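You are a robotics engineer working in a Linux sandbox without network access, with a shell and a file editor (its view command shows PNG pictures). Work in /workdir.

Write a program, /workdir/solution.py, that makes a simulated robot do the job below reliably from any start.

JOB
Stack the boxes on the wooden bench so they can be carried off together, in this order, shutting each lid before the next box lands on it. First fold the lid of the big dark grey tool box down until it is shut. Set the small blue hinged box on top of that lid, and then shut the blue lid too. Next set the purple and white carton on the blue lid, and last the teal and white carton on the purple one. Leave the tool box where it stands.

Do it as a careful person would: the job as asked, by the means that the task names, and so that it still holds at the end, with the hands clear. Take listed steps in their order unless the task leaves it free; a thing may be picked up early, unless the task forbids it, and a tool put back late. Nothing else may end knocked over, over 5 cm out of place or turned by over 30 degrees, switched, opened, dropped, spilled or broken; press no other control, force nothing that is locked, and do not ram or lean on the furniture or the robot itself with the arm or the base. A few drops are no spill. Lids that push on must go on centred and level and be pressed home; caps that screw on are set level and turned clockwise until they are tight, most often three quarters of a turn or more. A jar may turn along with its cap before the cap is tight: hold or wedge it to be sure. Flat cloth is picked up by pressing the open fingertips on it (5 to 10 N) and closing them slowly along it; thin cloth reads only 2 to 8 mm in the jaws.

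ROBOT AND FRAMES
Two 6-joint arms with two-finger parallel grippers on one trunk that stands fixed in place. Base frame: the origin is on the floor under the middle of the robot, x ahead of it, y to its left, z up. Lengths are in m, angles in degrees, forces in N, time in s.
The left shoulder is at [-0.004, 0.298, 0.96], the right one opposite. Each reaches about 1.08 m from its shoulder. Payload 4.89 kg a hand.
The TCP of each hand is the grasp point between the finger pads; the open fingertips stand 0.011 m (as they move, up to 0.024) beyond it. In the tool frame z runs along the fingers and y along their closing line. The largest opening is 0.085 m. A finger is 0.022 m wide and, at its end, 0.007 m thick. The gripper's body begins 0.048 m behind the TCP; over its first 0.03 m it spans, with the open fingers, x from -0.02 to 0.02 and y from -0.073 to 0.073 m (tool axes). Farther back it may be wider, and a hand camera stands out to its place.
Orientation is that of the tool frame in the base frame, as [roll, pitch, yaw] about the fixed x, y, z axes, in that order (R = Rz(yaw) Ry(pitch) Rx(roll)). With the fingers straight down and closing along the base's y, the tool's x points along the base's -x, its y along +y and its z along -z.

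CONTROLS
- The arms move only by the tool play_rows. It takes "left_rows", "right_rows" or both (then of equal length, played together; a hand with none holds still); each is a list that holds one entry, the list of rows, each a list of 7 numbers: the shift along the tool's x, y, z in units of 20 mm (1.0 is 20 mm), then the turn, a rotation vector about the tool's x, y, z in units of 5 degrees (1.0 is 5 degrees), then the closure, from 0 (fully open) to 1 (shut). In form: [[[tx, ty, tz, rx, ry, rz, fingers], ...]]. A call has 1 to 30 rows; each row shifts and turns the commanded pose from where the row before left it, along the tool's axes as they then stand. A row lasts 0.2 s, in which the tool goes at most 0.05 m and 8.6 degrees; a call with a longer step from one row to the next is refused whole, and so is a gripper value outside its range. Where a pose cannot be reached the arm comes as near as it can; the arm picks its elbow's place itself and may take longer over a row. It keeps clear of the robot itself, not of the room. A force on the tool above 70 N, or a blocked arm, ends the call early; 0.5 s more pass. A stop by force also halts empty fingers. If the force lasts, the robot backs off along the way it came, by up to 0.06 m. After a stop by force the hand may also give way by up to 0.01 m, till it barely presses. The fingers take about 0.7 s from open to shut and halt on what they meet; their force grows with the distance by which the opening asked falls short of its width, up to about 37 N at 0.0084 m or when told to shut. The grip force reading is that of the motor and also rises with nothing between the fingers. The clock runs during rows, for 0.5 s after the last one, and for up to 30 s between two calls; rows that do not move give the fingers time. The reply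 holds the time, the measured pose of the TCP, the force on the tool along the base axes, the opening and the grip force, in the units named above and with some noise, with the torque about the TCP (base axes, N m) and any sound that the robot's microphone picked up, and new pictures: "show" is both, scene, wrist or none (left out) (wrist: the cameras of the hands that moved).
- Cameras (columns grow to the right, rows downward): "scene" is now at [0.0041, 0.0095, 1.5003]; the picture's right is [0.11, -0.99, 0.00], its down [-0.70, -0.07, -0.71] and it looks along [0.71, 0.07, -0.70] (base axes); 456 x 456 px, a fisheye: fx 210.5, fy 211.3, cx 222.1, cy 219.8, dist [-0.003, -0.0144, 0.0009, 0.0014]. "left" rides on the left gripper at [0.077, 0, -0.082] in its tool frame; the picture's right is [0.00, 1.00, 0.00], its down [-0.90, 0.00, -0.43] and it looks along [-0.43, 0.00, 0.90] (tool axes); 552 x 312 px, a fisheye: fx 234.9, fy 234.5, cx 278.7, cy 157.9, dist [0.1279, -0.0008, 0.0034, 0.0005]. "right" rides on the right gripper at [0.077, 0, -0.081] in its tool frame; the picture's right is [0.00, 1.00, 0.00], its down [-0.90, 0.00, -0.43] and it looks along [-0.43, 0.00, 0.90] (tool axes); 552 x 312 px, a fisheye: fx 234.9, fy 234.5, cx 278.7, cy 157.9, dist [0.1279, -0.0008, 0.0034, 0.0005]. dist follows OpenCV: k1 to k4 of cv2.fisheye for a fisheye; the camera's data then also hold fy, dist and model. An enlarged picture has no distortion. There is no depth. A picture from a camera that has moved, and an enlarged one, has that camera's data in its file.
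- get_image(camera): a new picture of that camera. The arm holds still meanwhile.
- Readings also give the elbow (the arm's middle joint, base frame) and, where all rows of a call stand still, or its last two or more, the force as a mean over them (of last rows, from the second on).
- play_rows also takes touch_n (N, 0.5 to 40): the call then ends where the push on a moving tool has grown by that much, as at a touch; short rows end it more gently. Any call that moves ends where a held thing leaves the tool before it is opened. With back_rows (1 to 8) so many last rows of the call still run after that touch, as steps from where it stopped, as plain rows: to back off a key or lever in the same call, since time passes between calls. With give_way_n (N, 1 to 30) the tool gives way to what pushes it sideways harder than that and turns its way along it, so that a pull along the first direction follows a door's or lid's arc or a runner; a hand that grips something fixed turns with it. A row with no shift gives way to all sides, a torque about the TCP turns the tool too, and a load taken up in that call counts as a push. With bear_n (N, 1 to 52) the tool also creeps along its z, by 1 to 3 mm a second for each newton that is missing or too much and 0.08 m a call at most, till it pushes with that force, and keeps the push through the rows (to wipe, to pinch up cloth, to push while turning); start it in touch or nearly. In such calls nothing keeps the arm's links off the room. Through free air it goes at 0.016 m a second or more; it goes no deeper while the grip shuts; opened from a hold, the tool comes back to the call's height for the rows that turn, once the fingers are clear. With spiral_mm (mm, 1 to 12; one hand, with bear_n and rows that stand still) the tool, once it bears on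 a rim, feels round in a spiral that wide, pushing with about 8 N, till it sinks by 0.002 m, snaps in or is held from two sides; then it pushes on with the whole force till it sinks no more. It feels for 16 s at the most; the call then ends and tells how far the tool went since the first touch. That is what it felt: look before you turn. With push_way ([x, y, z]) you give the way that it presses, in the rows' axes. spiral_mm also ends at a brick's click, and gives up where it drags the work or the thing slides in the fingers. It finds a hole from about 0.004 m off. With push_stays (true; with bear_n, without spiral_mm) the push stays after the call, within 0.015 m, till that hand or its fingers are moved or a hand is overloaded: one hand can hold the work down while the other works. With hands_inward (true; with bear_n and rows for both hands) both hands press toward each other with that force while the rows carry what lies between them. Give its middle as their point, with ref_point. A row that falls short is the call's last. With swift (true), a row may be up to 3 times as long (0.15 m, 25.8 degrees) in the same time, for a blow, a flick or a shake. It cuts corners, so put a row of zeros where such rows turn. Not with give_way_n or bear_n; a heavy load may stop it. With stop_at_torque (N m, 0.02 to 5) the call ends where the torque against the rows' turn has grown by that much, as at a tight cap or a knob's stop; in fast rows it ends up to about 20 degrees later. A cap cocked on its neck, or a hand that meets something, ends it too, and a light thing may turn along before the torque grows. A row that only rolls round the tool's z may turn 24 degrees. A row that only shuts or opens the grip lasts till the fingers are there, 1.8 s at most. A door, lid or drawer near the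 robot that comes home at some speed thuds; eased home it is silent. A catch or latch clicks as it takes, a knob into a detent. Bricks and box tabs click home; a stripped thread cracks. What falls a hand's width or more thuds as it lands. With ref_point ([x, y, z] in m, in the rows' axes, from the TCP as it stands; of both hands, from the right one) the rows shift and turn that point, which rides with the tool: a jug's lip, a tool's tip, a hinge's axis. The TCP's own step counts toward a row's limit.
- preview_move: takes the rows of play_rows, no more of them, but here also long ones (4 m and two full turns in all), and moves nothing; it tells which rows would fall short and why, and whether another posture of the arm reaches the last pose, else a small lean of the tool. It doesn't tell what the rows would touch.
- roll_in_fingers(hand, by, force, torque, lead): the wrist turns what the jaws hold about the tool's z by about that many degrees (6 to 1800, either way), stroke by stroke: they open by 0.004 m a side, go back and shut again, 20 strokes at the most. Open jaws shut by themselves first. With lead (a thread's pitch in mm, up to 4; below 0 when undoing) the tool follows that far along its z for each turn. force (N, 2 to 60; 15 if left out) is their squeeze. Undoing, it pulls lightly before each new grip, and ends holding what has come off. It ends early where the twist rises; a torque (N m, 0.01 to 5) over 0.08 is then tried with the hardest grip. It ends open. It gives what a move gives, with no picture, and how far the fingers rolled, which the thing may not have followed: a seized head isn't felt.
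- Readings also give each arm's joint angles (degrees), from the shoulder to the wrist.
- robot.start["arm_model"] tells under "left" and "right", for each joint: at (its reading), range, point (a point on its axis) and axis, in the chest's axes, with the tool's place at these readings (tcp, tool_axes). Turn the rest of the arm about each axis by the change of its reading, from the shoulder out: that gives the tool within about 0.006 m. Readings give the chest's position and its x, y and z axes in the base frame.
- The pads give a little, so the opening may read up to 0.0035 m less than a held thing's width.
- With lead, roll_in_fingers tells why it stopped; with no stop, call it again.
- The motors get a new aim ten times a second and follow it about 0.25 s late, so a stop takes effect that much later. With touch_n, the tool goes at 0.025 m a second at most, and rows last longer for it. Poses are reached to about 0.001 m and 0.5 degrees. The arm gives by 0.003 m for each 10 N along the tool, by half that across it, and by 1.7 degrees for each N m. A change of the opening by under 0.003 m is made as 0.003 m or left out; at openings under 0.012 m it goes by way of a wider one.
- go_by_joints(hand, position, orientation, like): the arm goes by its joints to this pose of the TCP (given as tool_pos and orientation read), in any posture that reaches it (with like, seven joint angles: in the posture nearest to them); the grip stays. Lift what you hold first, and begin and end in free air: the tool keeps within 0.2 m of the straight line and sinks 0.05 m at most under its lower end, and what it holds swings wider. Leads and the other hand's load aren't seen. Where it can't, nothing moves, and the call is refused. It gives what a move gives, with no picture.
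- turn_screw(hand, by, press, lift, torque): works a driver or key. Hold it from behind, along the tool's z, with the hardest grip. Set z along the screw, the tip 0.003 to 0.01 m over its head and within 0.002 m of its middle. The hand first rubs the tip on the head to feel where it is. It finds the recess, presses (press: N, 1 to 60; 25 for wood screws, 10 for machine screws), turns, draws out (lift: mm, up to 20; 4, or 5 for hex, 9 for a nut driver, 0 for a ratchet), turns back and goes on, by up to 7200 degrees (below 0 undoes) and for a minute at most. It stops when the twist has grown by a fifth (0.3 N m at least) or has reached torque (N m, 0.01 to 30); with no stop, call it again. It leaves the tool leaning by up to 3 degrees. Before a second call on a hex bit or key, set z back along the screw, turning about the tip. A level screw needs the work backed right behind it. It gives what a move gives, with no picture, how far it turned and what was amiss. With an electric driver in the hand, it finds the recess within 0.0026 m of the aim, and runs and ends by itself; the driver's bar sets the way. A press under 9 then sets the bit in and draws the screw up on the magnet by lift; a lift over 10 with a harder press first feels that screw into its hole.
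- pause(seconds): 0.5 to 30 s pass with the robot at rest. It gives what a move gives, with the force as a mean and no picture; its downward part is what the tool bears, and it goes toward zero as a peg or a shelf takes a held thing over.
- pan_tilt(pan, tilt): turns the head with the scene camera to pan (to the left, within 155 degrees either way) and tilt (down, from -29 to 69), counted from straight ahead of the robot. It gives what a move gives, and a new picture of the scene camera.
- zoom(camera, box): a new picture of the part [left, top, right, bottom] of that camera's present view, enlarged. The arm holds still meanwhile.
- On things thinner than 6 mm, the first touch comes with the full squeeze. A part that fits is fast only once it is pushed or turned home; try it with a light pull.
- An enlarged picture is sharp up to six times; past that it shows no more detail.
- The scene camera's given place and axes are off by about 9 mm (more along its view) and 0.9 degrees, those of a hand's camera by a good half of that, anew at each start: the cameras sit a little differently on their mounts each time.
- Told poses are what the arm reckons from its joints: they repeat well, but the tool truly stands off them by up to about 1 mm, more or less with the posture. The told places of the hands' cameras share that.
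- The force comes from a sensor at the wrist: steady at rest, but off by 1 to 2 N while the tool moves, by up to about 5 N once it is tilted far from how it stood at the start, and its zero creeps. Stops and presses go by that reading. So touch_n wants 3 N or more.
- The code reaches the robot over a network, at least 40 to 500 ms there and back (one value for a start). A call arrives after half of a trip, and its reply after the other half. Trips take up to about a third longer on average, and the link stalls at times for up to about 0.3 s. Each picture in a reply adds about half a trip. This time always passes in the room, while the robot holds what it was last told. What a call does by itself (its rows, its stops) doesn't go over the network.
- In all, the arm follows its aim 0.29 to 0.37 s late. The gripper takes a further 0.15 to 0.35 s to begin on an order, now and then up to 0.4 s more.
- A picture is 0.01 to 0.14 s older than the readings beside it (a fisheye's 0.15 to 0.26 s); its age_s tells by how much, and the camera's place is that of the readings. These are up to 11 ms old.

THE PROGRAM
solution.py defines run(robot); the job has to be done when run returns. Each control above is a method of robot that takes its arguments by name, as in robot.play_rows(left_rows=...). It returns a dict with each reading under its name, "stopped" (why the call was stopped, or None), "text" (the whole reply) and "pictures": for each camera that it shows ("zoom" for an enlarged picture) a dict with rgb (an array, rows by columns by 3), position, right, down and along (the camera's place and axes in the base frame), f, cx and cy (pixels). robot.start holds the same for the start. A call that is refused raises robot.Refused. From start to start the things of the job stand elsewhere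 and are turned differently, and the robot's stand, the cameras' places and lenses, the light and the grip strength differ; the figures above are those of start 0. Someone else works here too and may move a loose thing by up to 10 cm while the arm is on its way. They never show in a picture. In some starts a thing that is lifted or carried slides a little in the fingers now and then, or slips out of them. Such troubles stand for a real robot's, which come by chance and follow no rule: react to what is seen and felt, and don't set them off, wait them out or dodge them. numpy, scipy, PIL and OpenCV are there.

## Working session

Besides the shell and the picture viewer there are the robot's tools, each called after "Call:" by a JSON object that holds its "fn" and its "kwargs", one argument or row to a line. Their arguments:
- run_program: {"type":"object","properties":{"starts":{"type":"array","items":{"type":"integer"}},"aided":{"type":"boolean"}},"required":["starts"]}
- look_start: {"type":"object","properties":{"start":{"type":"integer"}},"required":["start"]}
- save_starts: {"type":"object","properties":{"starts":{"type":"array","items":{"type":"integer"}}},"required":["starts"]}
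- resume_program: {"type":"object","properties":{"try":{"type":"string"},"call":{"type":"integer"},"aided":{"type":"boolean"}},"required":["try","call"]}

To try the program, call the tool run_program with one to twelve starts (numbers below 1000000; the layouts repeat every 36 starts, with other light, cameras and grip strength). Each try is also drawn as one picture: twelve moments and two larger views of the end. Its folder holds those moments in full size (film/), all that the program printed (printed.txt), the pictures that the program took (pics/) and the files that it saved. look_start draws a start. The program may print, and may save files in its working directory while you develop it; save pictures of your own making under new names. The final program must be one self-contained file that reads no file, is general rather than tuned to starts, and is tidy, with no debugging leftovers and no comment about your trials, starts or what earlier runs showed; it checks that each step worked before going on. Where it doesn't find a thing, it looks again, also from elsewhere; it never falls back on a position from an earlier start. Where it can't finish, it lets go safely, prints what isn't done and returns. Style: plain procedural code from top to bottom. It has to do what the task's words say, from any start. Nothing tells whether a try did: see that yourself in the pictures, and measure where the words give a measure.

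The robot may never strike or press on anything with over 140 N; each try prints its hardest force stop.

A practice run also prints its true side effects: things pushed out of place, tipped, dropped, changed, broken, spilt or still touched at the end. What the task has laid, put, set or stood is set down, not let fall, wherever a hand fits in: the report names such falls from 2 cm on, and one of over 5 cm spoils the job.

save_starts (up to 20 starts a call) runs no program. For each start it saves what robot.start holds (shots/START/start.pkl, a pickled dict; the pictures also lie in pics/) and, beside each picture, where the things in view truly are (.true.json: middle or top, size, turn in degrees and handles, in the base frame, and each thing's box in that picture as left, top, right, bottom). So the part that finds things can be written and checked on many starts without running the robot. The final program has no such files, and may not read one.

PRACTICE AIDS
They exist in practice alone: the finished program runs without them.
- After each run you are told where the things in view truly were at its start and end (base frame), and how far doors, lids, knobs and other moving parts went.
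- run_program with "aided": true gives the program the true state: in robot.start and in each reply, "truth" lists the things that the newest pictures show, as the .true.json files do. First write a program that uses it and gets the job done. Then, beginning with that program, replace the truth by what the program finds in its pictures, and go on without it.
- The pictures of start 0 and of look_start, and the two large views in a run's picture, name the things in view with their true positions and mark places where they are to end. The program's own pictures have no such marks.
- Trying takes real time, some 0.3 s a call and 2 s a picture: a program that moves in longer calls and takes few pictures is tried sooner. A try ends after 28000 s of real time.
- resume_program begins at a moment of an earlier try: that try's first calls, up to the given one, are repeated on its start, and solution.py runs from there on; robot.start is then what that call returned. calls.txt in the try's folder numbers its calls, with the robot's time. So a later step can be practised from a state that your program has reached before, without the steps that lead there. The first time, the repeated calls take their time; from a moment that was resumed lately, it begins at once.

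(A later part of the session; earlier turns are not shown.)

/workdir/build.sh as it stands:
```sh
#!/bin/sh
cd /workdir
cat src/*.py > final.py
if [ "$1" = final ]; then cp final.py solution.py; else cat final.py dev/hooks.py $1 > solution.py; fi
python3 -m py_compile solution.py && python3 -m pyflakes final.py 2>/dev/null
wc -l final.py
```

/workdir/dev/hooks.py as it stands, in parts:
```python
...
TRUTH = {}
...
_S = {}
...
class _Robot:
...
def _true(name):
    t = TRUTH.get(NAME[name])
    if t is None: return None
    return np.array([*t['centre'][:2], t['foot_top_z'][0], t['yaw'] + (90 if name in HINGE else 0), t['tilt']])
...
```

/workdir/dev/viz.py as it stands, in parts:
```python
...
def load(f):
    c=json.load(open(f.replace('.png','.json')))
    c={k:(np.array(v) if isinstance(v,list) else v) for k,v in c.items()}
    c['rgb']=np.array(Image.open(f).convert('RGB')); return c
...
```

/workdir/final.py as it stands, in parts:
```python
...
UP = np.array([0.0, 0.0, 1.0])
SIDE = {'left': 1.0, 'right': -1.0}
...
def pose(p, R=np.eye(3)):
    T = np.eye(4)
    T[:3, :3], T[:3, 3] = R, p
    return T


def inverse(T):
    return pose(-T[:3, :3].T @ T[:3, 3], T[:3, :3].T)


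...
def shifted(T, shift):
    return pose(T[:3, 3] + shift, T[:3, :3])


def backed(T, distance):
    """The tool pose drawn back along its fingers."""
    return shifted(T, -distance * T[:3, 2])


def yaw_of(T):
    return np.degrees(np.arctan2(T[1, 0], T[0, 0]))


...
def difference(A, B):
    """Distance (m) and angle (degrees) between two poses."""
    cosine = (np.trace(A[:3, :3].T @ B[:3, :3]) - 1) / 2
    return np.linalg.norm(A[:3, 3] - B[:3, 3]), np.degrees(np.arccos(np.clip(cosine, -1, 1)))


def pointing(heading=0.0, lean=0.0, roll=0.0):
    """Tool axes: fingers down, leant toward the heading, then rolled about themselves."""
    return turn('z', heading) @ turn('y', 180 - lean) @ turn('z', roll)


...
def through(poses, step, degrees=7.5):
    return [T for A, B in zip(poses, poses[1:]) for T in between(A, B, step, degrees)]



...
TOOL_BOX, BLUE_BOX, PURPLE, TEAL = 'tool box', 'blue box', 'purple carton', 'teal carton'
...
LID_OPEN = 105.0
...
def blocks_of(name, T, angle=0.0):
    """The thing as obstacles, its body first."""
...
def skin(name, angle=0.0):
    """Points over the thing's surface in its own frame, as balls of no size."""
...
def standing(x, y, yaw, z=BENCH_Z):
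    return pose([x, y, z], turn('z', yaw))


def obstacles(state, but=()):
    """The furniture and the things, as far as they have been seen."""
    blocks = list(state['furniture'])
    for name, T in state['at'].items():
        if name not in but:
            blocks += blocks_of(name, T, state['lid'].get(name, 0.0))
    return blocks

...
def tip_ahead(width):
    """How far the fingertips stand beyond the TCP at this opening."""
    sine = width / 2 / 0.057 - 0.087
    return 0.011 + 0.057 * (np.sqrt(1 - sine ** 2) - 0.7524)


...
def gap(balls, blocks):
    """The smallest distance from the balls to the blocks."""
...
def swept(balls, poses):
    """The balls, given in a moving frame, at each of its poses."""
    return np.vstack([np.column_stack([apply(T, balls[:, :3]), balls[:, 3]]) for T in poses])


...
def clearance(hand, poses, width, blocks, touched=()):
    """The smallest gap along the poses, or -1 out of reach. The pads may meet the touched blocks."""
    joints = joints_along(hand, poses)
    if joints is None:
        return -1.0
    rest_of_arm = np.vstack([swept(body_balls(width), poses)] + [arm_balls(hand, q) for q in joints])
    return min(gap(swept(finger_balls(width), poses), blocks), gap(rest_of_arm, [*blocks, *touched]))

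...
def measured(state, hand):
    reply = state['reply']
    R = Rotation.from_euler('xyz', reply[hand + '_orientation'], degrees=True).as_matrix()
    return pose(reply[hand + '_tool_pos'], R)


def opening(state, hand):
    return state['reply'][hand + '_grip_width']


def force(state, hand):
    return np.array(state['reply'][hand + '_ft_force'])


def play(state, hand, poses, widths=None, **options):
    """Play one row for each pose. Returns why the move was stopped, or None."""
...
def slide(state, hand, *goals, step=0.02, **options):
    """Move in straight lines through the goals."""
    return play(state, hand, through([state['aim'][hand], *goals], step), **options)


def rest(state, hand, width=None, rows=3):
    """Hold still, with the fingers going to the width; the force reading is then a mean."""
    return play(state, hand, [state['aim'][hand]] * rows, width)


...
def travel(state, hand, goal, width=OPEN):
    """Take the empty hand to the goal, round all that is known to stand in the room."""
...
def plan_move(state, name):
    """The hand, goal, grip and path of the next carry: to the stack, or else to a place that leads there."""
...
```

```bash
cd /workdir && python3 - <<'E'
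import pickle
L=pickle.load(open('runs/019_start16/log.pkl','rb'))
for e in L:
    t=e['truth'].get('tool box',{}); b=e['truth'].get('lunch box',{})
    print(e['n'],e['by'],t.get('centre'),t.get('yaw'),b.get('centre'),b.get('yaw'),b.get('tilt'))
E
sed -n 50,100p runs/019_start16/calls.txt | cut -c1-200
```

```text
4 calibrate None None [0.846, -0.215, 0.921] -162.0 0
8 calibrate None None [0.846, -0.215, 0.921] -162.0 0
10 head_views None None [0.846, -0.215, 0.921] -162.0 0
11 head_views None None [0.846, -0.215, 0.921] -162.0 0
12 head_views None None [0.846, -0.215, 0.921] -162.0 0
15 inspect [0.82, 0.106, 0.961] -90.0 [0.846, -0.215, 0.921] -162.0 0
41 find_handle [0.819, 0.106, 0.962] -90.0 [0.846, -0.215, 0.921] -162.0 0
51 find_handle [0.819, 0.106, 0.962] -90.0 [0.846, -0.215, 0.921] -162.0 0
56 inspect [0.819, 0.106, 0.962] -90.0 [0.846, -0.215, 0.921] -162.0 0
59 inspect [0.819, 0.106, 0.962] -90.0 [0.846, -0.215, 0.921] -162.0 0
62 take [0.819, 0.106, 0.962] -90.0 [0.846, -0.215, 0.921] -162.0 0
68 grip_seen [0.819, 0.106, 0.962] -90.0 [0.848, -0.247, 0.962] -90.0 8
76 inspect [0.819, 0.106, 0.962] -90.0 [0.85, -0.246, 0.922] -89.0 0
79 take [0.819, 0.106, 0.962] -90.0 [0.85, -0.246, 0.922] -89.0 0
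85 grip_seen [0.806, 0.149, 0.962] -87.0 [0.813, -0.057, 1.129] -1.0 16
93 inspect [0.806, 0.149, 0.962] -87.0 [0.821, -0.054, 1.101] 1.0 0
102 inspect [0.806, 0.15, 0.962] -87.0 [0.471, 0.017, 0.062] -28.0 49
106 inspect [0.806, 0.15, 0.962] -87.0 [0.471, 0.017, 0.062] -28.0 49
109 inspect [0.806, 0.15, 0.962] -87.0 [0.471, 0.017, 0.062] -28.0 49
113 inspect [0.806, 0.15, 0.962] -87.0 [0.471, 0.017, 0.062] -28.0 49
117 inspect [0.806, 0.15, 0.962] -87.0 [0.471, 0.017, 0.062] -28.0 49
120 inspect [0.806, 0.15, 0.962] -87.0 [0.471, 0.017, 0.062] -28.0 49
50 107.4 s play_rows
51 107.6 s zoom
52 114.7 s play_rows
53 120.1 s play_rows
54 121.2 s play_rows
55 122.3 s play_rows
56 122.5 s zoom
57 128.0 s play_rows
58 129.1 s play_rows
59 129.4 s zoom
60 132.7 s play_rows
61 133.8 s play_rows
62 134.0 s zoom
63 135.3 s play_rows
64 138.2 s play_rows
65 140.9 s play_rows
66 145.6 s play_rows
67 146.7 s play_rows
68 146.9 s zoom
69 148.8 s play_rows
70 151.8 s play_rows
71 154.0 s play_rows
72 156.1 s play_rows
73 158.8 s play_rows
74 159.9 s play_rows
75 161.1 s play_rows
76 161.3 s zoom
77 163.8 s play_rows
78 164.9 s play_rows
79 165.1 s zoom
80 166.4 s play_rows
81 169.1 s play_rows
82 171.7 s play_rows
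83 177.7 s play_rows
84 178.8 s play_rows
85 179.1 s zoom
86 180.6 s play_rows
87 185.1 s play_rows
88 187.4 s play_rows
89 189.6 s play_rows
90 191.5 s play_rows
91 192.6 s play_rows
92 193.7 s play_rows
93 194.0 s zoom
94 201.2 s play_rows
95 204.5 s play_rows
96 210.0 s play_rows
97 213.6 s play_rows
98 215.1 s play_rows
99 222.1 s play_rows
100 224.6 s play_rows
```

```bash
cd /workdir && cat > dev/d2.py <<'E'
import pickle,sys
sys.path.insert(0,'/workdir'); from final import *
L=pickle.load(open('runs/019_start16/log.pkl','rb')); s=pickle.load(open('runs/019_start16/state.pkl','rb'))
e=[e for e in L if e['n']==79][0]; s['at']=e['at']; s['lid']=e['lid']
print([(np.round(inverse(i)[:3,3]-h,3),np.round(inverse(i)[:3,3]+h,3)) for i,h in s['furniture']])
hand,goal,grip,path=plan_move(s,BLUE_BOX)
load=skin(BLUE_BOX,LID_OPEN); sag=np.vstack([load,load-[0,0,0.028,0]])
blocks=obstacles(s,[BLUE_BOX])
for T in path:
    print(np.round(T[:3,3],3),round(yaw_of(T)),' '.join('%6.3f'%gap(swept(sag,[T]),[b]) for b in blocks[:7]),'| arm %.3f'%clearance(hand,[T@grip],0.003,blocks))
E
python3 dev/d2.py
```

```text
[(array([ 0.5, -1. ,  0.5]), array([1.6, 1.5, 0.9])), (array([ 1.04, -0.9 ,  0.  ]), array([ 1.6 , -0.06,  1.27])), (array([ 1.155, -0.06 ,  1.08 ]), array([1.6 , 1.5 , 1.45]))]
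[ 0.851 -0.247  0.956] 1  0.028  0.049  0.185  0.046  0.046  0.181  0.525 | arm 0.071
[ 0.851 -0.243  0.98 ] 3  0.052  0.047  0.186  0.040  0.040  0.169  0.523 | arm 0.095
[ 0.85  -0.239  1.004] 4  0.076  0.045  0.187  0.035  0.034  0.159  0.523 | arm 0.108
[ 0.849 -0.236  1.029] 6  0.101  0.043  0.188  0.029  0.028  0.152  0.523 | arm 0.120
[ 0.849 -0.232  1.053] 8  0.125  0.041  0.190  0.024  0.022  0.149  0.523 | arm 0.124
[ 0.848 -0.228  1.077] 9  0.149  0.039  0.192  0.032  0.017  0.144  0.525 | arm 0.130
[ 0.847 -0.225  1.102] 11  0.173  0.037  0.195  0.052  0.014  0.139  0.527 | arm 0.139
[ 0.847 -0.221  1.126] 13  0.198  0.037  0.198  0.075  0.021  0.135  0.529 | arm 0.146
[ 0.846 -0.218  1.15 ] 14  0.222  0.042  0.200  0.099  0.043  0.132  0.532 | arm 0.157
[ 0.844 -0.205  1.15 ] 20  0.222  0.038  0.204  0.099  0.043  0.115  0.515 | arm 0.151
[ 0.842 -0.193  1.15 ] 26  0.222  0.035  0.202  0.099  0.043  0.097  0.498 | arm 0.146
[ 0.84 -0.18  1.15] 31  0.222  0.035  0.194  0.099  0.043  0.081  0.483 | arm 0.141
[ 0.838 -0.168  1.15 ] 37  0.222  0.035  0.181  0.099  0.043  0.068  0.468 | arm 0.135
[ 0.836 -0.156  1.15 ] 42  0.222  0.038  0.167  0.099  0.043  0.058  0.456 | arm 0.130
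[ 0.834 -0.143  1.15 ] 48  0.222  0.042  0.159  0.099  0.043  0.049  0.444 | arm 0.124
[ 0.832 -0.131  1.15 ] 54  0.222  0.047  0.159  0.099  0.043  0.046  0.432 | arm 0.118
[ 0.829 -0.119  1.15 ] 59  0.222  0.054  0.165  0.099  0.043  0.049  0.422 | arm 0.113
[ 0.827 -0.106  1.15 ] 65  0.222  0.069  0.175  0.099  0.043  0.045  0.414 | arm 0.107
[ 0.825 -0.094  1.15 ] 71  0.222  0.087  0.185  0.099  0.043  0.044  0.407 | arm 0.102
[ 0.823 -0.082  1.15 ] 76  0.222  0.101  0.198  0.099  0.043  0.036  0.402 | arm 0.097
[ 0.821 -0.072  1.145] 81  0.217  0.110  0.208  0.094  0.038  0.028  0.397 | arm 0.089
[ 0.82  -0.062  1.14 ] 85  0.212  0.115  0.220  0.089  0.033  0.020  0.392 | arm 0.081
[ 0.818 -0.052  1.135] 90  0.207  0.117  0.232  0.084  0.028  0.010  0.388 | arm 0.073
```

```bash
cd /workdir && cat > dev/x_16.py <<'E'
def run(robot):
    L=pickle.load(open('/workdir/runs/019_start16/log.pkl','rb')); s=pickle.load(open('/workdir/runs/019_start16/state.pkl','rb'))
    e=[e for e in L if e['n']==79][0]; s['at']=e['at']; s['lid']=e['lid']
    s['robot']=_Robot(robot); s['reply']=robot.start; _S['state']=s
    s['aim']={h:measured(s,h) for h in SIDE}; s['width']['right']=0
    hand,goal,grip,path=plan_move(s,BLUE_BOX)
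    poses=through([s['aim'][hand]]+[T@grip for T in path],0.026)
    for k in range(0,len(poses),3):
        play(s,hand,poses[k:k+3],show='wrist')
        t=TRUTH['tool box']; b=TRUTH['lunch box']
        print(k,s['reply']['right_tool_pos'],s['reply']['right_ft_force'],t['centre'],t['yaw'],b['centre'],b['yaw'],b['tilt'])
E
./build.sh dev/x_16.py
```

```text
1239 final.py
```

Call:
{"fn": "resume_program", "kwargs": {
  "try": "019_start16",
  "call": 82,
  "aided": true
}}

```text
start 16: the program ran to its end; ended at 187 s after 9 calls; force stops 0; side effects: crew lunch box tipped; tool box1 was pushed out of place; crew lunch box is still touched; picture: runs/020_start16/film.png
truly, at the start (base frame, m): second tool box lid middle [0.995, 0.106, 1.117], turned to 105.0 degrees (shut 0.0, open 105.0); lunch box middle [0.846, -0.215, 0.921], turned -162.0 degrees; lunch box lid middle [0.88, -0.321, 1.01], turned to 105.0 degrees (shut 0.0, open 105.0); staple carton middle [0.698, 0.42, 0.922], turned 166.0 degrees; anchor carton middle [0.784, 0.555, 0.922], turned -83.0 degrees
truly, at the end (base frame, m): second tool box lid middle [0.711, 0.238, 1.067], turned to -0.0 degrees (shut 0.0, open 105.0); lunch box middle [0.826, -0.094, 1.085], turned -11.0 degrees; lunch box lid middle [0.852, 0.04, 1.059], turned to 98.0 degrees (shut 0.0, open 105.0); staple carton middle [0.697, 0.481, 0.922], turned -180.0 degrees; anchor carton middle [0.784, 0.555, 0.922], turned -83.0 degrees; tool box middle [0.712, 0.237, 0.962], turned -112.0 degrees; top fitting chest drawer middle [1.116, -0.45, 1.18], slid to 0.0 (shut 0.0, open 0.215); second fitting chest drawer middle [1.116, -0.45, 1.111], slid to 0.0 (shut 0.0, open 0.215)
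truly, parts that move: second tool box lid turns from 0 (shut) to 105 (open) degrees: 105 at the start, -0 to 105 on the way, -0 at the end; lunch box lid turns from 0 (shut) to 105 (open) degrees: 105 at the start, 98 to 105 on the way, 98 at the end; key blank drawer slides from 0 (shut) to 160 (open) mm: -0 at the start, -0 to -0 on the way, -0 at the end; cord cleat drawer slides from 0 (shut) to 160 (open) mm: 0 at the start, 0 to 0 on the way, 0 at the end; mending plate drawer slides from 0 (shut) to 160 (open) mm: -0 at the start, -0 to -0 on the way, -0 at the end; closet rod socket drawer slides from 0 (shut) to 160 (open) mm: -0 at the start, -0 to -0 on the way, -0 at the end; stair button drawer slides from 0 (shut) to 160 (open) mm: 0 at the start, 0 to 0 on the way, 0 at the end; hinge pin drawer slides from 0 (shut) to 160 (open) mm: 0 at the start, 0 to 0 on the way, 0 at the end
0 [0.7843, -0.2452, 0.9926] [0.4, 0.6, -3.7] [0.819, 0.106, 0.962] -90.0 [0.841, -0.246, 0.942] -90.0 20
3 [0.7841, -0.2395, 1.0654] [0.7, 0.2, -4.5] [0.819, 0.106, 0.962] -90.0 [0.827, -0.238, 0.997] -87.0 38
6 [0.7848, -0.2349, 1.1383] [-0.6, 0.7, -5.2] [0.819, 0.106, 0.962] -90.0 [0.809, -0.229, 1.056] -80.0 56
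9 [0.7847, -0.226, 1.1884] [-3.1, -1.9, -2.8] [0.819, 0.106, 0.962] -90.0 [0.803, -0.219, 1.103] -78.0 60
12 [0.7878, -0.2068, 1.1883] [-1.4, -2.9, -1.5] [0.806, 0.136, 0.962] -90.0 [0.802, -0.198, 1.101] -73.0 61
15 [0.7968, -0.1853, 1.1891] [2.4, -3.4, -1.5] [0.806, 0.136, 0.962] -90.0 [0.815, -0.171, 1.102] -51.0 54
18 [0.8069, -0.1561, 1.1878] [2.1, -2.9, -1.6] [0.806, 0.136, 0.962] -90.0 [0.82, -0.135, 1.101] -31.0 53
21 [0.8176, -0.1281, 1.1773] [2.3, -1.8, -1.9] [0.719, 0.238, 0.962] -109.0 [0.825, -0.101, 1.091] -15.0 50
24 [0.8206, -0.1187, 1.1728] [2.3, -2.0, -1.7] [0.712, 0.237, 0.962] -112.0 [0.826, -0.094, 1.086] -11.0 53
```

```bash
cd /workdir && for d in runs/01*; do grep -h -A12 'plan blue box' $d/trace.txt 2>/dev/null | grep -e 'plan blue' -e 'take blue' -e 'in hand' | sed "s|^|${d#runs/} |" | cut -c1-190; done; ls runs/020_start16/film runs/020_start16/pics
```

```text
019_start1  54   123 plan blue box right goal (0.834 -0.109 1.079 90) grip (0.02 0.10) lean 0 0.2s
019_start1  61   141 take blue box True w 0.0051 37.5 Fz 4.1 (0.733 -0.501 0.905 -166) err -0.4 0.3 4.2 yaw 0.1 tilt 2/0
019_start1  65   154 in hand w 0.0029 34.3 Fz -1.2 nominal  err 4.1 -1.8 15.7 yaw -0.4 tilt 0/9 | seen  err 4.1 -2.4 12.4 yaw -0.4 tilt 1/9
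019_start13  56   114 plan blue box right goal (0.822 -0.109 1.079 90) grip (0.02 0.10) lean 0 0.1s
019_start13  63   128 take blue box True w 0.0056 31.0 Fz 3.0 (0.704 -0.347 0.903 -63) err -0.5 -2.2 2.1 yaw 0.2 tilt 1/0
019_start13  67   138 in hand w 0.0028 28.4 Fz -1.5 nominal  err 3.6 2.0 13.9 yaw 0.3 tilt 0/9 | seen  err 3.6 0.6 17.8 yaw 0.3 tilt 1/9
019_start16  59   129 plan blue box right goal (0.847 -0.245 0.900 0) grip (0.02 -0.10) lean 0 0.5s
019_start16  65   141 take blue box True w 0.0051 31.7 Fz 2.5 (0.847 -0.213 0.903 -72) err 1.8 1.9 2.7 yaw 0.0 tilt 1/0
019_start16  68   147 in hand w 0.0027 29.4 Fz -2.2 nominal  err -1.3 3.3 14.5 yaw 0.0 tilt 0/8 | seen  err -1.1 3.3 16.5 yaw 0.0 tilt 1/8
019_start16  76   161 plan blue box right goal (0.818 -0.052 1.079 90) grip (-0.07 0.00) lean 10 0.1s
019_start16  82   172 take blue box True w 0.0048 30.7 Fz 5.4 (0.853 -0.248 0.906 1) err 2.0 -1.8 4.1 yaw -0.2 tilt 2/2
019_start16  85   179 in hand w 0.0033 29.7 Fz -0.4 nominal  err 5.0 4.0 27.9 yaw 0.6 tilt 0/16 | seen  err -1.7 4.0 14.0 yaw 0.6 tilt 11/16
019_start20  54   120 plan blue box right goal (0.815 -0.110 1.079 90) grip (0.02 0.10) lean 0 0.1s
019_start20  60   130 take blue box True w 0.0052 37.8 Fz 3.1 (0.746 -0.469 0.905 48) err 0.3 -2.5 4.3 yaw 0.3 tilt 1/1
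019_start20  63   138 in hand w 0.0029 35.5 Fz -3.0 nominal  err 3.7 -2.1 15.3 yaw -0.3 tilt 0/9 | seen  err 3.7 -2.2 20.3 yaw -0.3 tilt 0/9
019_start27  57   123 plan blue box right goal (0.829 -0.061 1.079 89) grip (0.02 0.10) lean 0 0.1s
019_start27  64   136 take blue box True w 0.0051 41.8 Fz 3.7 (0.787 -0.502 0.905 -33) err -1.2 -1.1 3.8 yaw -0.1 tilt 2/1
019_start27  68   146 in hand w 0.0027 39.3 Fz -2.7 nominal  err 3.4 -0.6 14.8 yaw 0.1 tilt 0/8 | seen  err 3.4 -0.2 15.0 yaw 0.1 tilt 1/8
019_start3  56   130 plan blue box right goal (0.772 -0.186 1.079 90) grip (-0.07 -0.00) lean 0 0.1s
019_start3  62   142 take blue box True w 0.0048 38.9 Fz 7.1 (0.775 -0.592 0.906 119) err -3.7 0.3 4.2 yaw -0.1 tilt 2/2
019_start3  65   150 in hand w 0.0027 37.5 Fz -2.4 nominal  err -2.5 2.6 10.1 yaw 0.4 tilt 0/9 | seen  err -2.4 2.6 6.7 yaw 0.4 tilt 0/9
019_start6  59   118 plan blue box right goal (0.816 -0.159 1.079 90) grip (0.02 0.10) lean 0 0.1s
019_start6  65   128 take blue box True w 0.0055 29.3 Fz 3.0 (0.713 -0.364 0.903 -92) err -1.3 1.1 2.5 yaw 0.3 tilt 1/0
019_start6  69   138 in hand w 0.0027 26.6 Fz -2.1 nominal  err 3.1 -1.2 16.2 yaw 0.0 tilt 0/8 | seen  err 3.1 -1.0 14.1 yaw 0.0 tilt 0/8
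runs/020_start16/film:
00_0s.png
01_15s.png
02_34s.png
03_45s.png
04_63s.png
05_77s.png
06_95s.png
07_106s.png
08_128s.png
09_146s.png
10_173s.png
11_187s.png

runs/020_start16/pics:
108_right.json
108_right.png
110_right.json
110_right.png
111_right.json
111_right.png
112_right.json
112_right.png
113_right.json
113_right.png
114_right.json
114_right.png
115_right.json
115_right.png
117_right.json
117_right.png
118_right.json
118_right.png
```

View /workdir/runs/020_start16/film.png

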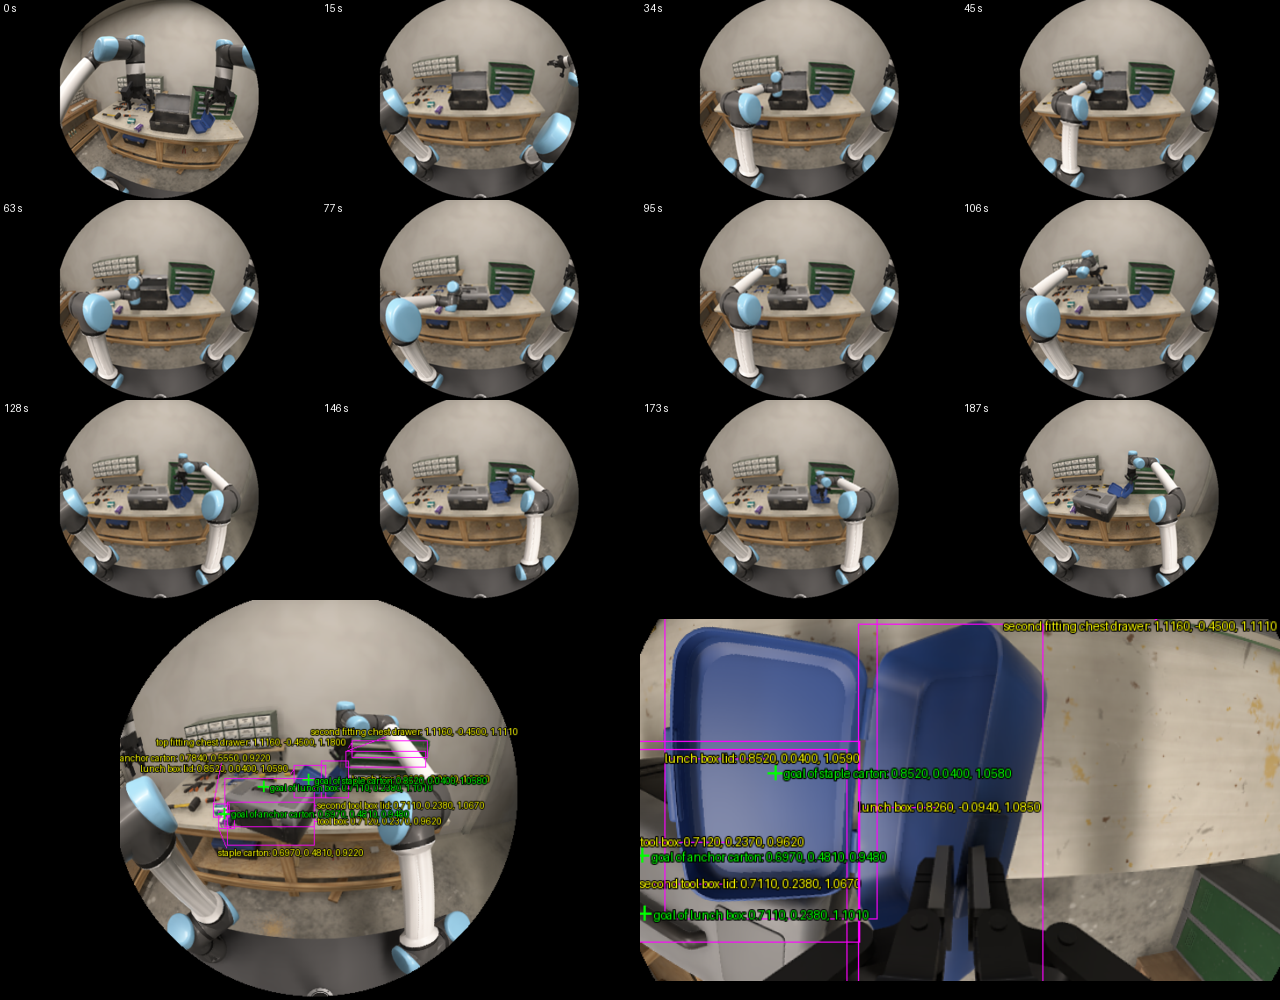

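```bash
cd /workdir && cat > dev/x_16.py <<'E'
def _show(s,k):
    b=TRUTH['lunch box']; t=np.radians(b['tilt']); tcp=s['reply']['right_tool_pos']
    rim=b['centre'][2]+0.069*np.sin(t)+0.0215*np.cos(t)
    print(k,tcp,s['reply']['right_ft_force'],s['reply']['right_ft_torque'],s['reply']['right_grip_width'],b['centre'],b['yaw'],b['tilt'],'overlap %.1f'%(1000*(rim-tcp[2]+0.024)))
def run(robot):
    L=pickle.load(open('/workdir/runs/019_start16/log.pkl','rb')); s=pickle.load(open('/workdir/runs/019_start16/state.pkl','rb'))
    e=[e for e in L if e['n']==79][0]; s['at']=e['at']; s['lid']=e['lid']
    s['robot']=_Robot(robot); s['reply']=robot.start; _S['state']=s
    s['aim']={h:measured(s,h) for h in SIDE}; s['width']['right']=0
    hand='right'
    for k in range(14):
        slide(s,hand,shifted(s['aim'][hand],UP*0.005),step=0.0025,show='wrist'); _show(s,k)
E
./build.sh dev/x_16.py; python3 dev/sm.py 01 2>/dev/null
```

```text
1239 final.py
```

Call:
{"fn": "resume_program", "kwargs": {
  "try": "019_start16",
  "call": 82,
  "aided": true
}}

```text
start 16: the program ran to its end; ended at 196 s after 14 calls; force stops 0; side effects: crew lunch box is still touched; picture: runs/021_start16/film.png
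truly, at the start (base frame, m): second tool box lid middle [0.995, 0.106, 1.117], turned to 105.0 degrees (shut 0.0, open 105.0); lunch box middle [0.846, -0.215, 0.921], turned -162.0 degrees; lunch box lid middle [0.88, -0.321, 1.01], turned to 105.0 degrees (shut 0.0, open 105.0); staple carton middle [0.698, 0.42, 0.922], turned 166.0 degrees; anchor carton middle [0.784, 0.555, 0.922], turned -83.0 degrees
truly, at the end (base frame, m): second tool box lid middle [0.818, 0.106, 1.067], turned to -0.0 degrees (shut 0.0, open 105.0); lunch box middle [0.848, -0.246, 0.98], turned -89.0 degrees; lunch box lid middle [0.972, -0.245, 1.05], turned to 105.0 degrees (shut 0.0, open 105.0); staple carton middle [0.698, 0.42, 0.922], turned 166.0 degrees; anchor carton middle [0.784, 0.555, 0.922], turned -83.0 degrees; tool box middle [0.819, 0.106, 0.962], turned -90.0 degrees; bottom fitting chest drawer middle [1.112, -0.45, 0.959], slid to 0.0 (shut 0.0, open 0.215); third fitting chest drawer middle [1.116, -0.45, 1.041], slid to 0.0 (shut 0.0, open 0.215); second fitting chest drawer middle [1.116, -0.45, 1.111], slid to 0.0 (shut 0.0, open 0.215); top fitting chest drawer middle [1.116, -0.45, 1.18], slid to 0.0 (shut 0.0, open 0.215)
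truly, parts that move: second tool box lid turns from 0 (shut) to 105 (open) degrees: 105 at the start, -0 to 105 on the way, -0 at the end; lunch box lid turns from 0 (shut) to 105 (open) degrees: 105 at the start, 105 to 105 on the way, 105 at the end; bottom fitting chest drawer slides from 0 (shut) to 215 (open) mm: 0 at the start, 0 to 0 on the way, 0 at the end; third fitting chest drawer slides from 0 (shut) to 215 (open) mm: 0 at the start, 0 to 0 on the way, 0 at the end; second fitting chest drawer slides from 0 (shut) to 215 (open) mm: 0 at the start, 0 to 0 on the way, 0 at the end; top fitting chest drawer slides from 0 (shut) to 215 (open) mm: 0 at the start, 0 to 0 on the way, 0 at the end
0 [0.785, -0.2467, 0.9489] [2.3, -0.5, 4.3] [-0.01, -0.7, -0.04] 0.0039 [0.85, -0.246, 0.925] -89.0 4 overlap 26.4
1 [0.7846, -0.2465, 0.953] [1.8, 0.7, 2.9] [-0.15, -0.48, -0.03] 0.0033 [0.849, -0.246, 0.927] -89.0 5 overlap 25.4
2 [0.7842, -0.2465, 0.9561] [0.0, 0.2, 0.3] [-0.05, -0.16, -0.03] 0.0027 [0.848, -0.246, 0.929] -89.0 7 overlap 26.6
3 [0.7834, -0.2462, 0.9597] [0.4, 0.3, -2.7] [-0.05, 0.27, -0.02] 0.0027 [0.847, -0.246, 0.931] -89.0 9 overlap 27.3
4 [0.7834, -0.2468, 0.9642] [0.0, 0.4, -3.5] [-0.09, 0.28, -0.01] 0.0027 [0.847, -0.247, 0.935] -89.0 9 overlap 26.8
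5 [0.7835, -0.2473, 0.9702] [0.4, -0.2, -2.5] [0.02, 0.32, -0.01] 0.0027 [0.847, -0.247, 0.941] -89.0 9 overlap 26.8
6 [0.7839, -0.2455, 0.9753] [0.1, 0.6, -2.5] [-0.09, 0.27, -0.01] 0.0027 [0.847, -0.245, 0.946] -89.0 9 overlap 26.7
7 [0.7835, -0.2455, 0.9802] [0.4, 0.6, -2.7] [-0.09, 0.33, -0.01] 0.0027 [0.847, -0.246, 0.951] -89.0 9 overlap 26.8
8 [0.7838, -0.2473, 0.9848] [0.7, -0.3, -2.8] [0.02, 0.36, -0.02] 0.0027 [0.847, -0.247, 0.955] -89.0 9 overlap 26.2
9 [0.7834, -0.2463, 0.9903] [0.8, 0.2, -2.8] [-0.04, 0.36, -0.03] 0.0027 [0.847, -0.246, 0.961] -89.0 9 overlap 26.7
10 [0.784, -0.2465, 0.9948] [0.7, -0.6, -2.4] [0.09, 0.36, -0.02] 0.0027 [0.847, -0.246, 0.965] -89.0 9 overlap 26.2
11 [0.7843, -0.2471, 0.9997] [0.1, 0.8, -2.5] [-0.1, 0.28, -0.01] 0.0027 [0.848, -0.247, 0.97] -89.0 9 overlap 26.3
12 [0.7841, -0.2472, 1.0049] [0.8, 0.2, -2.7] [-0.02, 0.37, -0.02] 0.0027 [0.847, -0.247, 0.975] -89.0 9 overlap 26.1
13 [0.7844, -0.2467, 1.0094] [1.2, -0.3, -2.7] [0.03, 0.42, -0.04] 0.0027 [0.848, -0.246, 0.98] -89.0 9 overlap 26.6
```

```bash
cd /workdir && cat > dev/x_16.py <<'E'
def _show(s,k):
    b=TRUTH['lunch box']; t=np.radians(b['tilt']); tcp=s['reply']['right_tool_pos']
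    rim=b['centre'][2]+0.069*np.sin(t)+0.0215*np.cos(t)
    print(k,tcp,s['reply']['right_ft_force'],s['reply']['right_ft_torque'],s['reply']['right_grip_width'],b['centre'],b['yaw'],b['tilt'],'overlap %.1f'%(1000*(rim-tcp[2]+0.024)))
def run(robot):
    L=pickle.load(open('/workdir/runs/019_start16/log.pkl','rb')); s=pickle.load(open('/workdir/runs/019_start16/state.pkl','rb'))
    e=[e for e in L if e['n']==79][0]; s['at']=e['at']; s['lid']=e['lid']
    s['robot']=_Robot(robot); s['reply']=robot.start; _S['state']=s
    s['aim']={h:measured(s,h) for h in SIDE}; s['width']['right']=0
    hand,goal,grip,path=plan_move(s,BLUE_BOX)
    slide(s,hand,shifted(s['aim'][hand],UP*0.025),step=0.004,show='wrist'); _show(s,-1)
    poses=through([s['aim'][hand]]+[T@grip for T in path],0.026)
    for k in range(0,len(poses),3):
        play(s,hand,poses[k:k+3],show='wrist'); _show(s,k)
        if TRUTH['lunch box']['tilt']>25: break
E
./build.sh dev/x_16.py
```

```text
1239 final.py
```

Call:
{"fn": "resume_program", "kwargs": {
  "try": "019_start16",
  "call": 82,
  "aided": true
}}

```text
start 16: the program ran to its end; ended at 188 s after 9 calls; force stops 0; side effects: none; picture: runs/022_start16/film.png
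truly, at the start (base frame, m): second tool box lid middle [0.995, 0.106, 1.117], turned to 105.0 degrees (shut 0.0, open 105.0); lunch box middle [0.846, -0.215, 0.921], turned -162.0 degrees; lunch box lid middle [0.88, -0.321, 1.01], turned to 105.0 degrees (shut 0.0, open 105.0); staple carton middle [0.698, 0.42, 0.922], turned 166.0 degrees; anchor carton middle [0.784, 0.555, 0.922], turned -83.0 degrees
truly, at the end (base frame, m): second tool box lid middle [0.818, 0.106, 1.067], turned to -0.0 degrees (shut 0.0, open 105.0); lunch box middle [0.848, -0.249, 0.922], turned -92.0 degrees; lunch box lid middle [0.847, -0.249, 0.97], turned to 2.6 degrees (shut 0.0, open 105.0); staple carton middle [0.698, 0.42, 0.922], turned 166.0 degrees; anchor carton middle [0.784, 0.555, 0.922], turned -83.0 degrees; tool box middle [0.819, 0.106, 0.962], turned -90.0 degrees; top fitting chest drawer middle [1.116, -0.45, 1.18], slid to 0.0 (shut 0.0, open 0.215)
truly, parts that move: second tool box lid turns from 0 (shut) to 105 (open) degrees: 105 at the start, -0 to 105 on the way, -0 at the end; lunch box lid turns from 0 (shut) to 105 (open) degrees: 105 at the start, 2.6 to 105 on the way, 2.6 at the end; bottom fitting chest drawer slides from 0 (shut) to 215 (open) mm: 0 at the start, 0 to 0 on the way, 0 at the end; third fitting chest drawer slides from 0 (shut) to 215 (open) mm: 0 at the start, 0 to 0 on the way, -0 at the end; second fitting chest drawer slides from 0 (shut) to 215 (open) mm: 0 at the start, 0 to 0 on the way, 0 at the end; top fitting chest drawer slides from 0 (shut) to 215 (open) mm: 0 at the start, 0 to 0 on the way, 0 at the end
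-1 [0.7845, -0.2469, 0.9651] [0.7, 0.0, -2.9] [-0.01, 0.37, -0.03] 0.0027 [0.848, -0.246, 0.936] -89.0 9 overlap 26.9
0 [0.7843, -0.2434, 1.0182] [0.0, 0.1, 0.2] [-0.01, 0.04, -0.01] 0.0 [0.848, -0.249, 0.922] -92.0 0 overlap -50.7
3 [0.7815, -0.2386, 1.0941] [1.0, 0.9, -0.5] [-0.14, 0.16, -0.03] 0.0 [0.848, -0.249, 0.922] -92.0 0 overlap -126.6
6 [0.7806, -0.2337, 1.1664] [0.3, 0.3, -0.7] [-0.06, 0.06, -0.02] 0.0 [0.848, -0.249, 0.922] -92.0 0 overlap -198.9
9 [0.7805, -0.2201, 1.1909] [-0.2, 0.3, 0.1] [-0.03, 0.0, 0.02] 0.0 [0.848, -0.249, 0.922] -92.0 0 overlap -223.4
12 [0.7843, -0.1994, 1.1913] [-0.4, 0.0, 0.5] [0.02, -0.03, 0.03] 0.0 [0.848, -0.249, 0.922] -92.0 0 overlap -223.8
15 [0.7937, -0.175, 1.1903] [0.5, -0.2, 0.2] [0.01, 0.08, 0.01] 0.0 [0.848, -0.249, 0.922] -92.0 0 overlap -222.8
18 [0.8054, -0.1463, 1.1908] [0.9, -0.5, 0.4] [0.06, 0.14, 0.02] 0.0 [0.848, -0.249, 0.922] -92.0 0 overlap -223.3
21 [0.8153, -0.1195, 1.1759] [0.0, -1.6, 0.4] [0.21, 0.01, 0.05] 0.0 [0.848, -0.249, 0.922] -92.0 0 overlap -208.4
```

```bash
cd /workdir && ls runs | tr '\n' ' '; echo; for d in runs/*; do [ -f $d/trace.txt ] && grep -B4 -A3 'STOP' $d/trace.txt | grep -v -e search -e ' fit ' | sed "s|^|${d#runs/} |" | cut -c1-230; done; grep -l 'left the tool' runs/*/printed.txt
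```

```text
003_start0 004_start0 005_start0 006_start0 007_start0 008_start0 008_start31 009_start31 010_start31 011_start0 011_start1 011_start2 012_start13 012_start16 012_start20 012_start22 012_start27 012_start28 012_start29 012_start3 012_start31 012_start35 012_start6 012_start9 013_start2 014_start2 015_start0 015_start1 015_start3 015_start4 015_start5 015_start6 015_start7 015_start8 016_start0 017_start0 017_start3 017_start36 017_start39 017_start72 018_start0 018_start36 018_start39 018_start72 019_start1 019_start13 019_start16 019_start20 019_start27 019_start3 019_start6 020_start16 021_start16 022_start16 
014_start2 130   273 inspect left teal carton True
014_start2 130   273 plan left teal carton goal (0.785 -0.051 1.196 -4) grip (-0.00 0.00) lean 30 0.0s
014_start2 136   282 take teal carton True w 0.0595 11.5 (0.756 0.523 0.901 12) err -0.7 0.3 1.5 yaw -1.2 tilt 0/0
014_start2 137   282    STOP stopped in row 5 (left hand): the held thing left the tool; the commanded pose is now the measured one
014_start2 139   287 carried teal carton (0.785 -0.051 1.196 -4) err 29.3 -574.2 296.5 yaw -14.8 tilt 0/0
014_start2 148   300 inspect left teal carton False
015_start0 106   260 plan left purple carton None 0.0s
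015_start0 106   260 plan left purple carton goal (0.904 0.427 0.900 40) grip (-0.00 0.00) lean 15 0.1s
015_start0 112   273 take purple carton True w 0.0597 7.5 (0.975 0.422 0.900 48) err 0.4 -0.2 -0.5 yaw -0.6 tilt 0/0
015_start0 113   273    STOP stopped in row 14 (left hand): the held thing left the tool; the commanded pose is now the measured one
015_start0 115   281 carried purple carton (0.904 0.427 0.900 40) err 77.2 -15.8 0.5 yaw 1.0 tilt 0/0
015_start8  59   112 inspect right blue box True
015_start8  59   112 plan right blue box goal (0.818 -0.047 1.079 89) grip (0.02 0.10) lean 0 0.1s
015_start8  65   126 take blue box True w 0.0055 26.3 (0.770 -0.410 0.903 -134) err -2.7 -1.5 2.7 yaw 0.4 tilt 1/0
015_start8  66   126    STOP stopped in row 7 (right hand): the held thing left the tool; the commanded pose is now the measured one
015_start8  68   131 carried blue box (0.818 -0.047 1.079 89) err 62.9 360.8 178.5 yaw -149.8 tilt 0/0
015_start8 --
015_start8 144   306 inspect left teal carton True
015_start8 144   306 plan left teal carton goal (0.815 -0.040 1.199 178) grip (0.00 0.00) lean 35 0.1s
015_start8 150   317 take teal carton True w 0.0596 5.7 (0.745 0.618 0.901 -21) err -1.2 0.9 1.1 yaw 0.3 tilt 0/0
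015_start8 151   317    STOP stopped in row 14 (left hand): the held thing left the tool; the commanded pose is now the measured one
015_start8 151   317     ['heard: thud']
015_start8 153   324 carried teal carton (0.815 -0.040 1.199 178) err 83.5 -576.6 299.5 yaw -116.3 tilt 0/0
015_start8 --
015_start8 172   366 inspect left teal carton True
015_start8 172   366 plan left teal carton goal (0.815 -0.040 1.199 178) grip (0.00 0.00) lean 35 0.0s
015_start8 178   379 take teal carton True w 0.0596 5.6 (0.731 0.538 0.901 -67) err -1.3 0.8 0.6 yaw -0.8 tilt 0/0
015_start8 179   379    STOP stopped in row 5 (left hand): the held thing left the tool; the commanded pose is now the measured one
015_start8 181   384 carried teal carton (0.815 -0.040 1.199 178) err 83.5 -576.6 299.5 yaw -115.3 tilt 0/0
015_start8 193   416 inspect left teal carton False
019_start13 129   284 inspect left teal carton True
019_start13 129   284 plan teal carton left goal (0.759 0.049 1.079 180) grip (0.00 0.00) lean 5 0.5s
019_start13 135   294 take teal carton True w 0.0592 9.5 Fz 0.0 (0.927 0.364 0.901 94) err 0.5 0.8 0.1 yaw -0.4 tilt 0/0
019_start13 136   294    STOP stopped in row 8 (left hand): the held thing left the tool; the commanded pose is now the measured one
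019_start13 138   300 carried teal carton (0.872 0.382 0.900 66) err -23.2 11.4 0.5 yaw -11.4 tilt 0/0
019_start13 141   304 inspect left teal carton True
019_start13 141   304 plan teal carton left goal (0.759 0.049 1.079 0) grip (-0.00 0.00) lean 5 0.6s
019_start13 147   314 take teal carton True w 0.0592 10.2 Fz 1.1 (0.895 0.372 0.901 76) err 0.7 1.0 0.2 yaw 0.2 tilt 0/0
019_start13 148   314    STOP stopped in row 10 (left hand): the held thing left the tool; the commanded pose is now the measured one
019_start13 150   321 carried teal carton (0.831 0.375 0.900 55) err -14.8 2.1 0.5 yaw -7.3 tilt 0/0
019_start13 153   325 inspect left teal carton True
019_start27 100   231 inspect left purple carton True
019_start27 100   231 plan purple carton left goal (0.829 -0.047 1.154 163) grip (0.00 0.00) lean 30 0.1s
019_start27 106   244 take purple carton True w 0.0591 12.8 Fz 0.6 (0.753 0.480 0.899 122) err 0.6 -1.4 -1.2 yaw -0.3 tilt 0/0
019_start27 107   244    STOP stopped in row 14 (left hand): the held thing left the tool; the commanded pose is now the measured one
019_start27 107   244     ['heard: thud']
019_start27 109   252 carried purple carton (0.762 0.406 0.900 128) err 2.2 -14.0 0.5 yaw 0.5 tilt 0/0
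022_start16   0   172 plan blue box right goal (0.818 -0.052 1.079 90) grip (-0.07 0.00) lean 10 0.1s
022_start16   2   174    STOP stopped in row 3 (right hand): the held thing left the tool; the commanded pose is now the measured one
```

```bash
cd /workdir && cat > dev/x_base.py <<'E'
def _resume(robot, run, n):
    L=pickle.load(open('/workdir/runs/%s/log.pkl'%run,'rb')); s=pickle.load(open('/workdir/runs/%s/state.pkl'%run,'rb'))
    e=[e for e in L if e['n']<=n][-1]; s['at']=e['at']; s['lid']=e['lid']; TRUTH.update(e['truth'])
    s['robot']=_Robot(robot); s['reply']=robot.start; _S['state']=s
    s['aim']={h:measured(s,h) for h in SIDE}; s['width']={h:opening(s,h) for h in SIDE}
    return s
def _tp(name):
    t=_true(name); return standing(t[0],t[1],t[3],round(t[2],3))
E
cat > dev/x_16.py <<'E'
def run(robot):
    s=_resume(robot,'019_start16',76); hand='right'
    for spot,heading in (([0.02,-0.103],0),([-0.067,0],90)):
        for overlap in (0.038,0.035,0.032,0.022,0.018,0.014):
            T=s['at'][BLUE_BOX]=_tp(BLUE_BOX)
            opts=[T@backed(pose([*spot,0.043-overlap],pointing(heading,0,roll)),tip_ahead(0.003)) for roll in (0,180)]
            tool=max(opts,key=lambda t:clearance(hand,[backed(t,0.05),t],0.035,obstacles(s,[BLUE_BOX])+blocks_of(BLUE_BOX,T,105)[1:]))
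            if difference(s['aim'][hand],backed(tool,0.055))[0]>0.04: travel(s,hand,backed(tool,0.055),0.035)
            else: slide(s,hand,backed(tool,0.055))
            st=slide(s,hand,tool,step=0.005,touch_n=5)
            rest(s,hand,0,5); f=force(s,hand); w=opening(s,hand)
            slide(s,hand,shifted(tool,UP*0.045),step=0.005,show='wrist')
            b=TRUTH['lunch box']; t=np.radians(b['tilt']); tcp=s['reply']['right_tool_pos']
            rim=b['centre'][2]+abs(max(spot,key=abs))*np.sin(t)+0.0215*np.cos(t)
            print(spot,overlap,bool(st),f,w,'|',s['reply']['right_ft_torque'],opening(s,hand),'tilt',b['tilt'],'overlap %.1f'%(1000*(rim-tcp[2]+0.024)))
            slide(s,hand,shifted(tool,UP*0.001),step=0.004,touch_n=6); rest(s,hand,0.035,4); slide(s,hand,backed(tool,0.055),step=0.01,show='wrist')
E
./build.sh "dev/x_base.py dev/x_16.py"
```

```text
1239 final.py
```

Call:
{"fn": "resume_program", "kwargs": {
  "try": "019_start16",
  "call": 76,
  "aided": true
}}

```text
start 16: the program ran to its end; ended at 370 s after 85 calls; force stops 0; side effects: none; picture: runs/023_start16/film.png
truly, at the start (base frame, m): second tool box lid middle [0.995, 0.106, 1.117], turned to 105.0 degrees (shut 0.0, open 105.0); lunch box middle [0.846, -0.215, 0.921], turned -162.0 degrees; lunch box lid middle [0.88, -0.321, 1.01], turned to 105.0 degrees (shut 0.0, open 105.0); staple carton middle [0.698, 0.42, 0.922], turned 166.0 degrees; anchor carton middle [0.784, 0.555, 0.922], turned -83.0 degrees
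truly, at the end (base frame, m): second tool box lid middle [0.818, 0.106, 1.067], turned to -0.0 degrees (shut 0.0, open 105.0); lunch box middle [0.82, -0.264, 0.922], turned -85.0 degrees; lunch box lid middle [0.931, -0.254, 1.01], turned to 105.0 degrees (shut 0.0, open 105.0); staple carton middle [0.698, 0.42, 0.922], turned 166.0 degrees; anchor carton middle [0.784, 0.555, 0.922], turned -83.0 degrees; tool box middle [0.819, 0.106, 0.962], turned -90.0 degrees; bottom fitting chest drawer middle [1.112, -0.45, 0.959], slid to 0.0 (shut 0.0, open 0.215); third fitting chest drawer middle [1.116, -0.45, 1.041], slid to -0.0 (shut 0.0, open 0.215); second fitting chest drawer middle [1.116, -0.45, 1.111], slid to 0.0 (shut 0.0, open 0.215); top fitting chest drawer middle [1.116, -0.45, 1.18], slid to 0.0 (shut 0.0, open 0.215)
truly, parts that move: second tool box lid turns from 0 (shut) to 105 (open) degrees: 105 at the start, -0 to 105 on the way, -0 at the end; lunch box lid turns from 0 (shut) to 105 (open) degrees: 105 at the start, 99.6 to 105 on the way, 105 at the end; key blank drawer slides from 0 (shut) to 160 (open) mm: -0 at the start, -0 to -0 on the way, -0 at the end; cord cleat drawer slides from 0 (shut) to 160 (open) mm: 0 at the start, 0 to 0 on the way, 0 at the end; mending plate drawer slides from 0 (shut) to 160 (open) mm: -0 at the start, -0 to -0 on the way, -0 at the end; closet rod socket drawer slides from 0 (shut) to 160 (open) mm: -0 at the start, -0 to -0 on the way, -0 at the end; stair button drawer slides from 0 (shut) to 160 (open) mm: 0 at the start, 0 to 0 on the way, 0 at the end; hinge pin drawer slides from 0 (shut) to 160 (open) mm: 0 at the start, 0 to 0 on the way, 0 at the end
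[0.02, -0.103] 0.038 False [-0.8 -0.4  4.8] 0.006 | [-0.26, 0.01, -0.02] 0.0027 tilt 9 overlap 37.5
[0.02, -0.103] 0.035 False [0.7 0.3 5.3] 0.0069 | [-0.35, 0.14, -0.02] 0.0027 tilt 10 overlap 36.2
[0.02, -0.103] 0.032 False [ 0.4 -0.8  3.4] 0.0069 | [-0.22, 0.05, 0.0] 0.0027 tilt 10 overlap 32.7
[0.02, -0.103] 0.022 False [ 0.5 -1.4  3. ] 0.0057 | [-0.33, 0.01, -0.02] 0.0027 tilt 11 overlap 23.6
[0.02, -0.103] 0.018 False [ 0.6 -0.3  1.7] 0.0051 | [-0.23, 0.11, -0.01] 0.0027 tilt 11 overlap 17.6
[0.02, -0.103] 0.014 False [0.  0.3 1.7] 0.0048 | [-0.22, 0.06, 0.0] 0.0033 tilt 12 overlap 13.7
[-0.067, 0] 0.038 False [ 1.8 -1.   6.6] 0.0057 | [0.0, 0.28, -0.02] 0.0027 tilt 9 overlap 25.1
[-0.067, 0] 0.035 False [ 1.1 -1.   6.4] 0.006 | [-0.04, 0.3, -0.04] 0.0027 tilt 10 overlap 34.8
[-0.067, 0] 0.032 False [-0.8 -0.9  6.5] 0.006 | [0.19, 1.16, -0.09] 0.0048 tilt 15 overlap 31.2
[-0.067, 0] 0.022 False [0.6 0.  3.7] 0.0051 | [0.1, 0.31, -0.01] 0.0027 tilt 9 overlap 20.6
[-0.067, 0] 0.018 False [-0.3  0.   2.9] 0.0048 | [-0.01, 0.3, -0.02] 0.0033 tilt 10 overlap 16.6
[-0.067, 0] 0.014 False [-1.1 -0.4  2.8] 0.0045 | [-0.04, 0.29, 0.0] 0.0033 tilt 11 overlap 13.0
```

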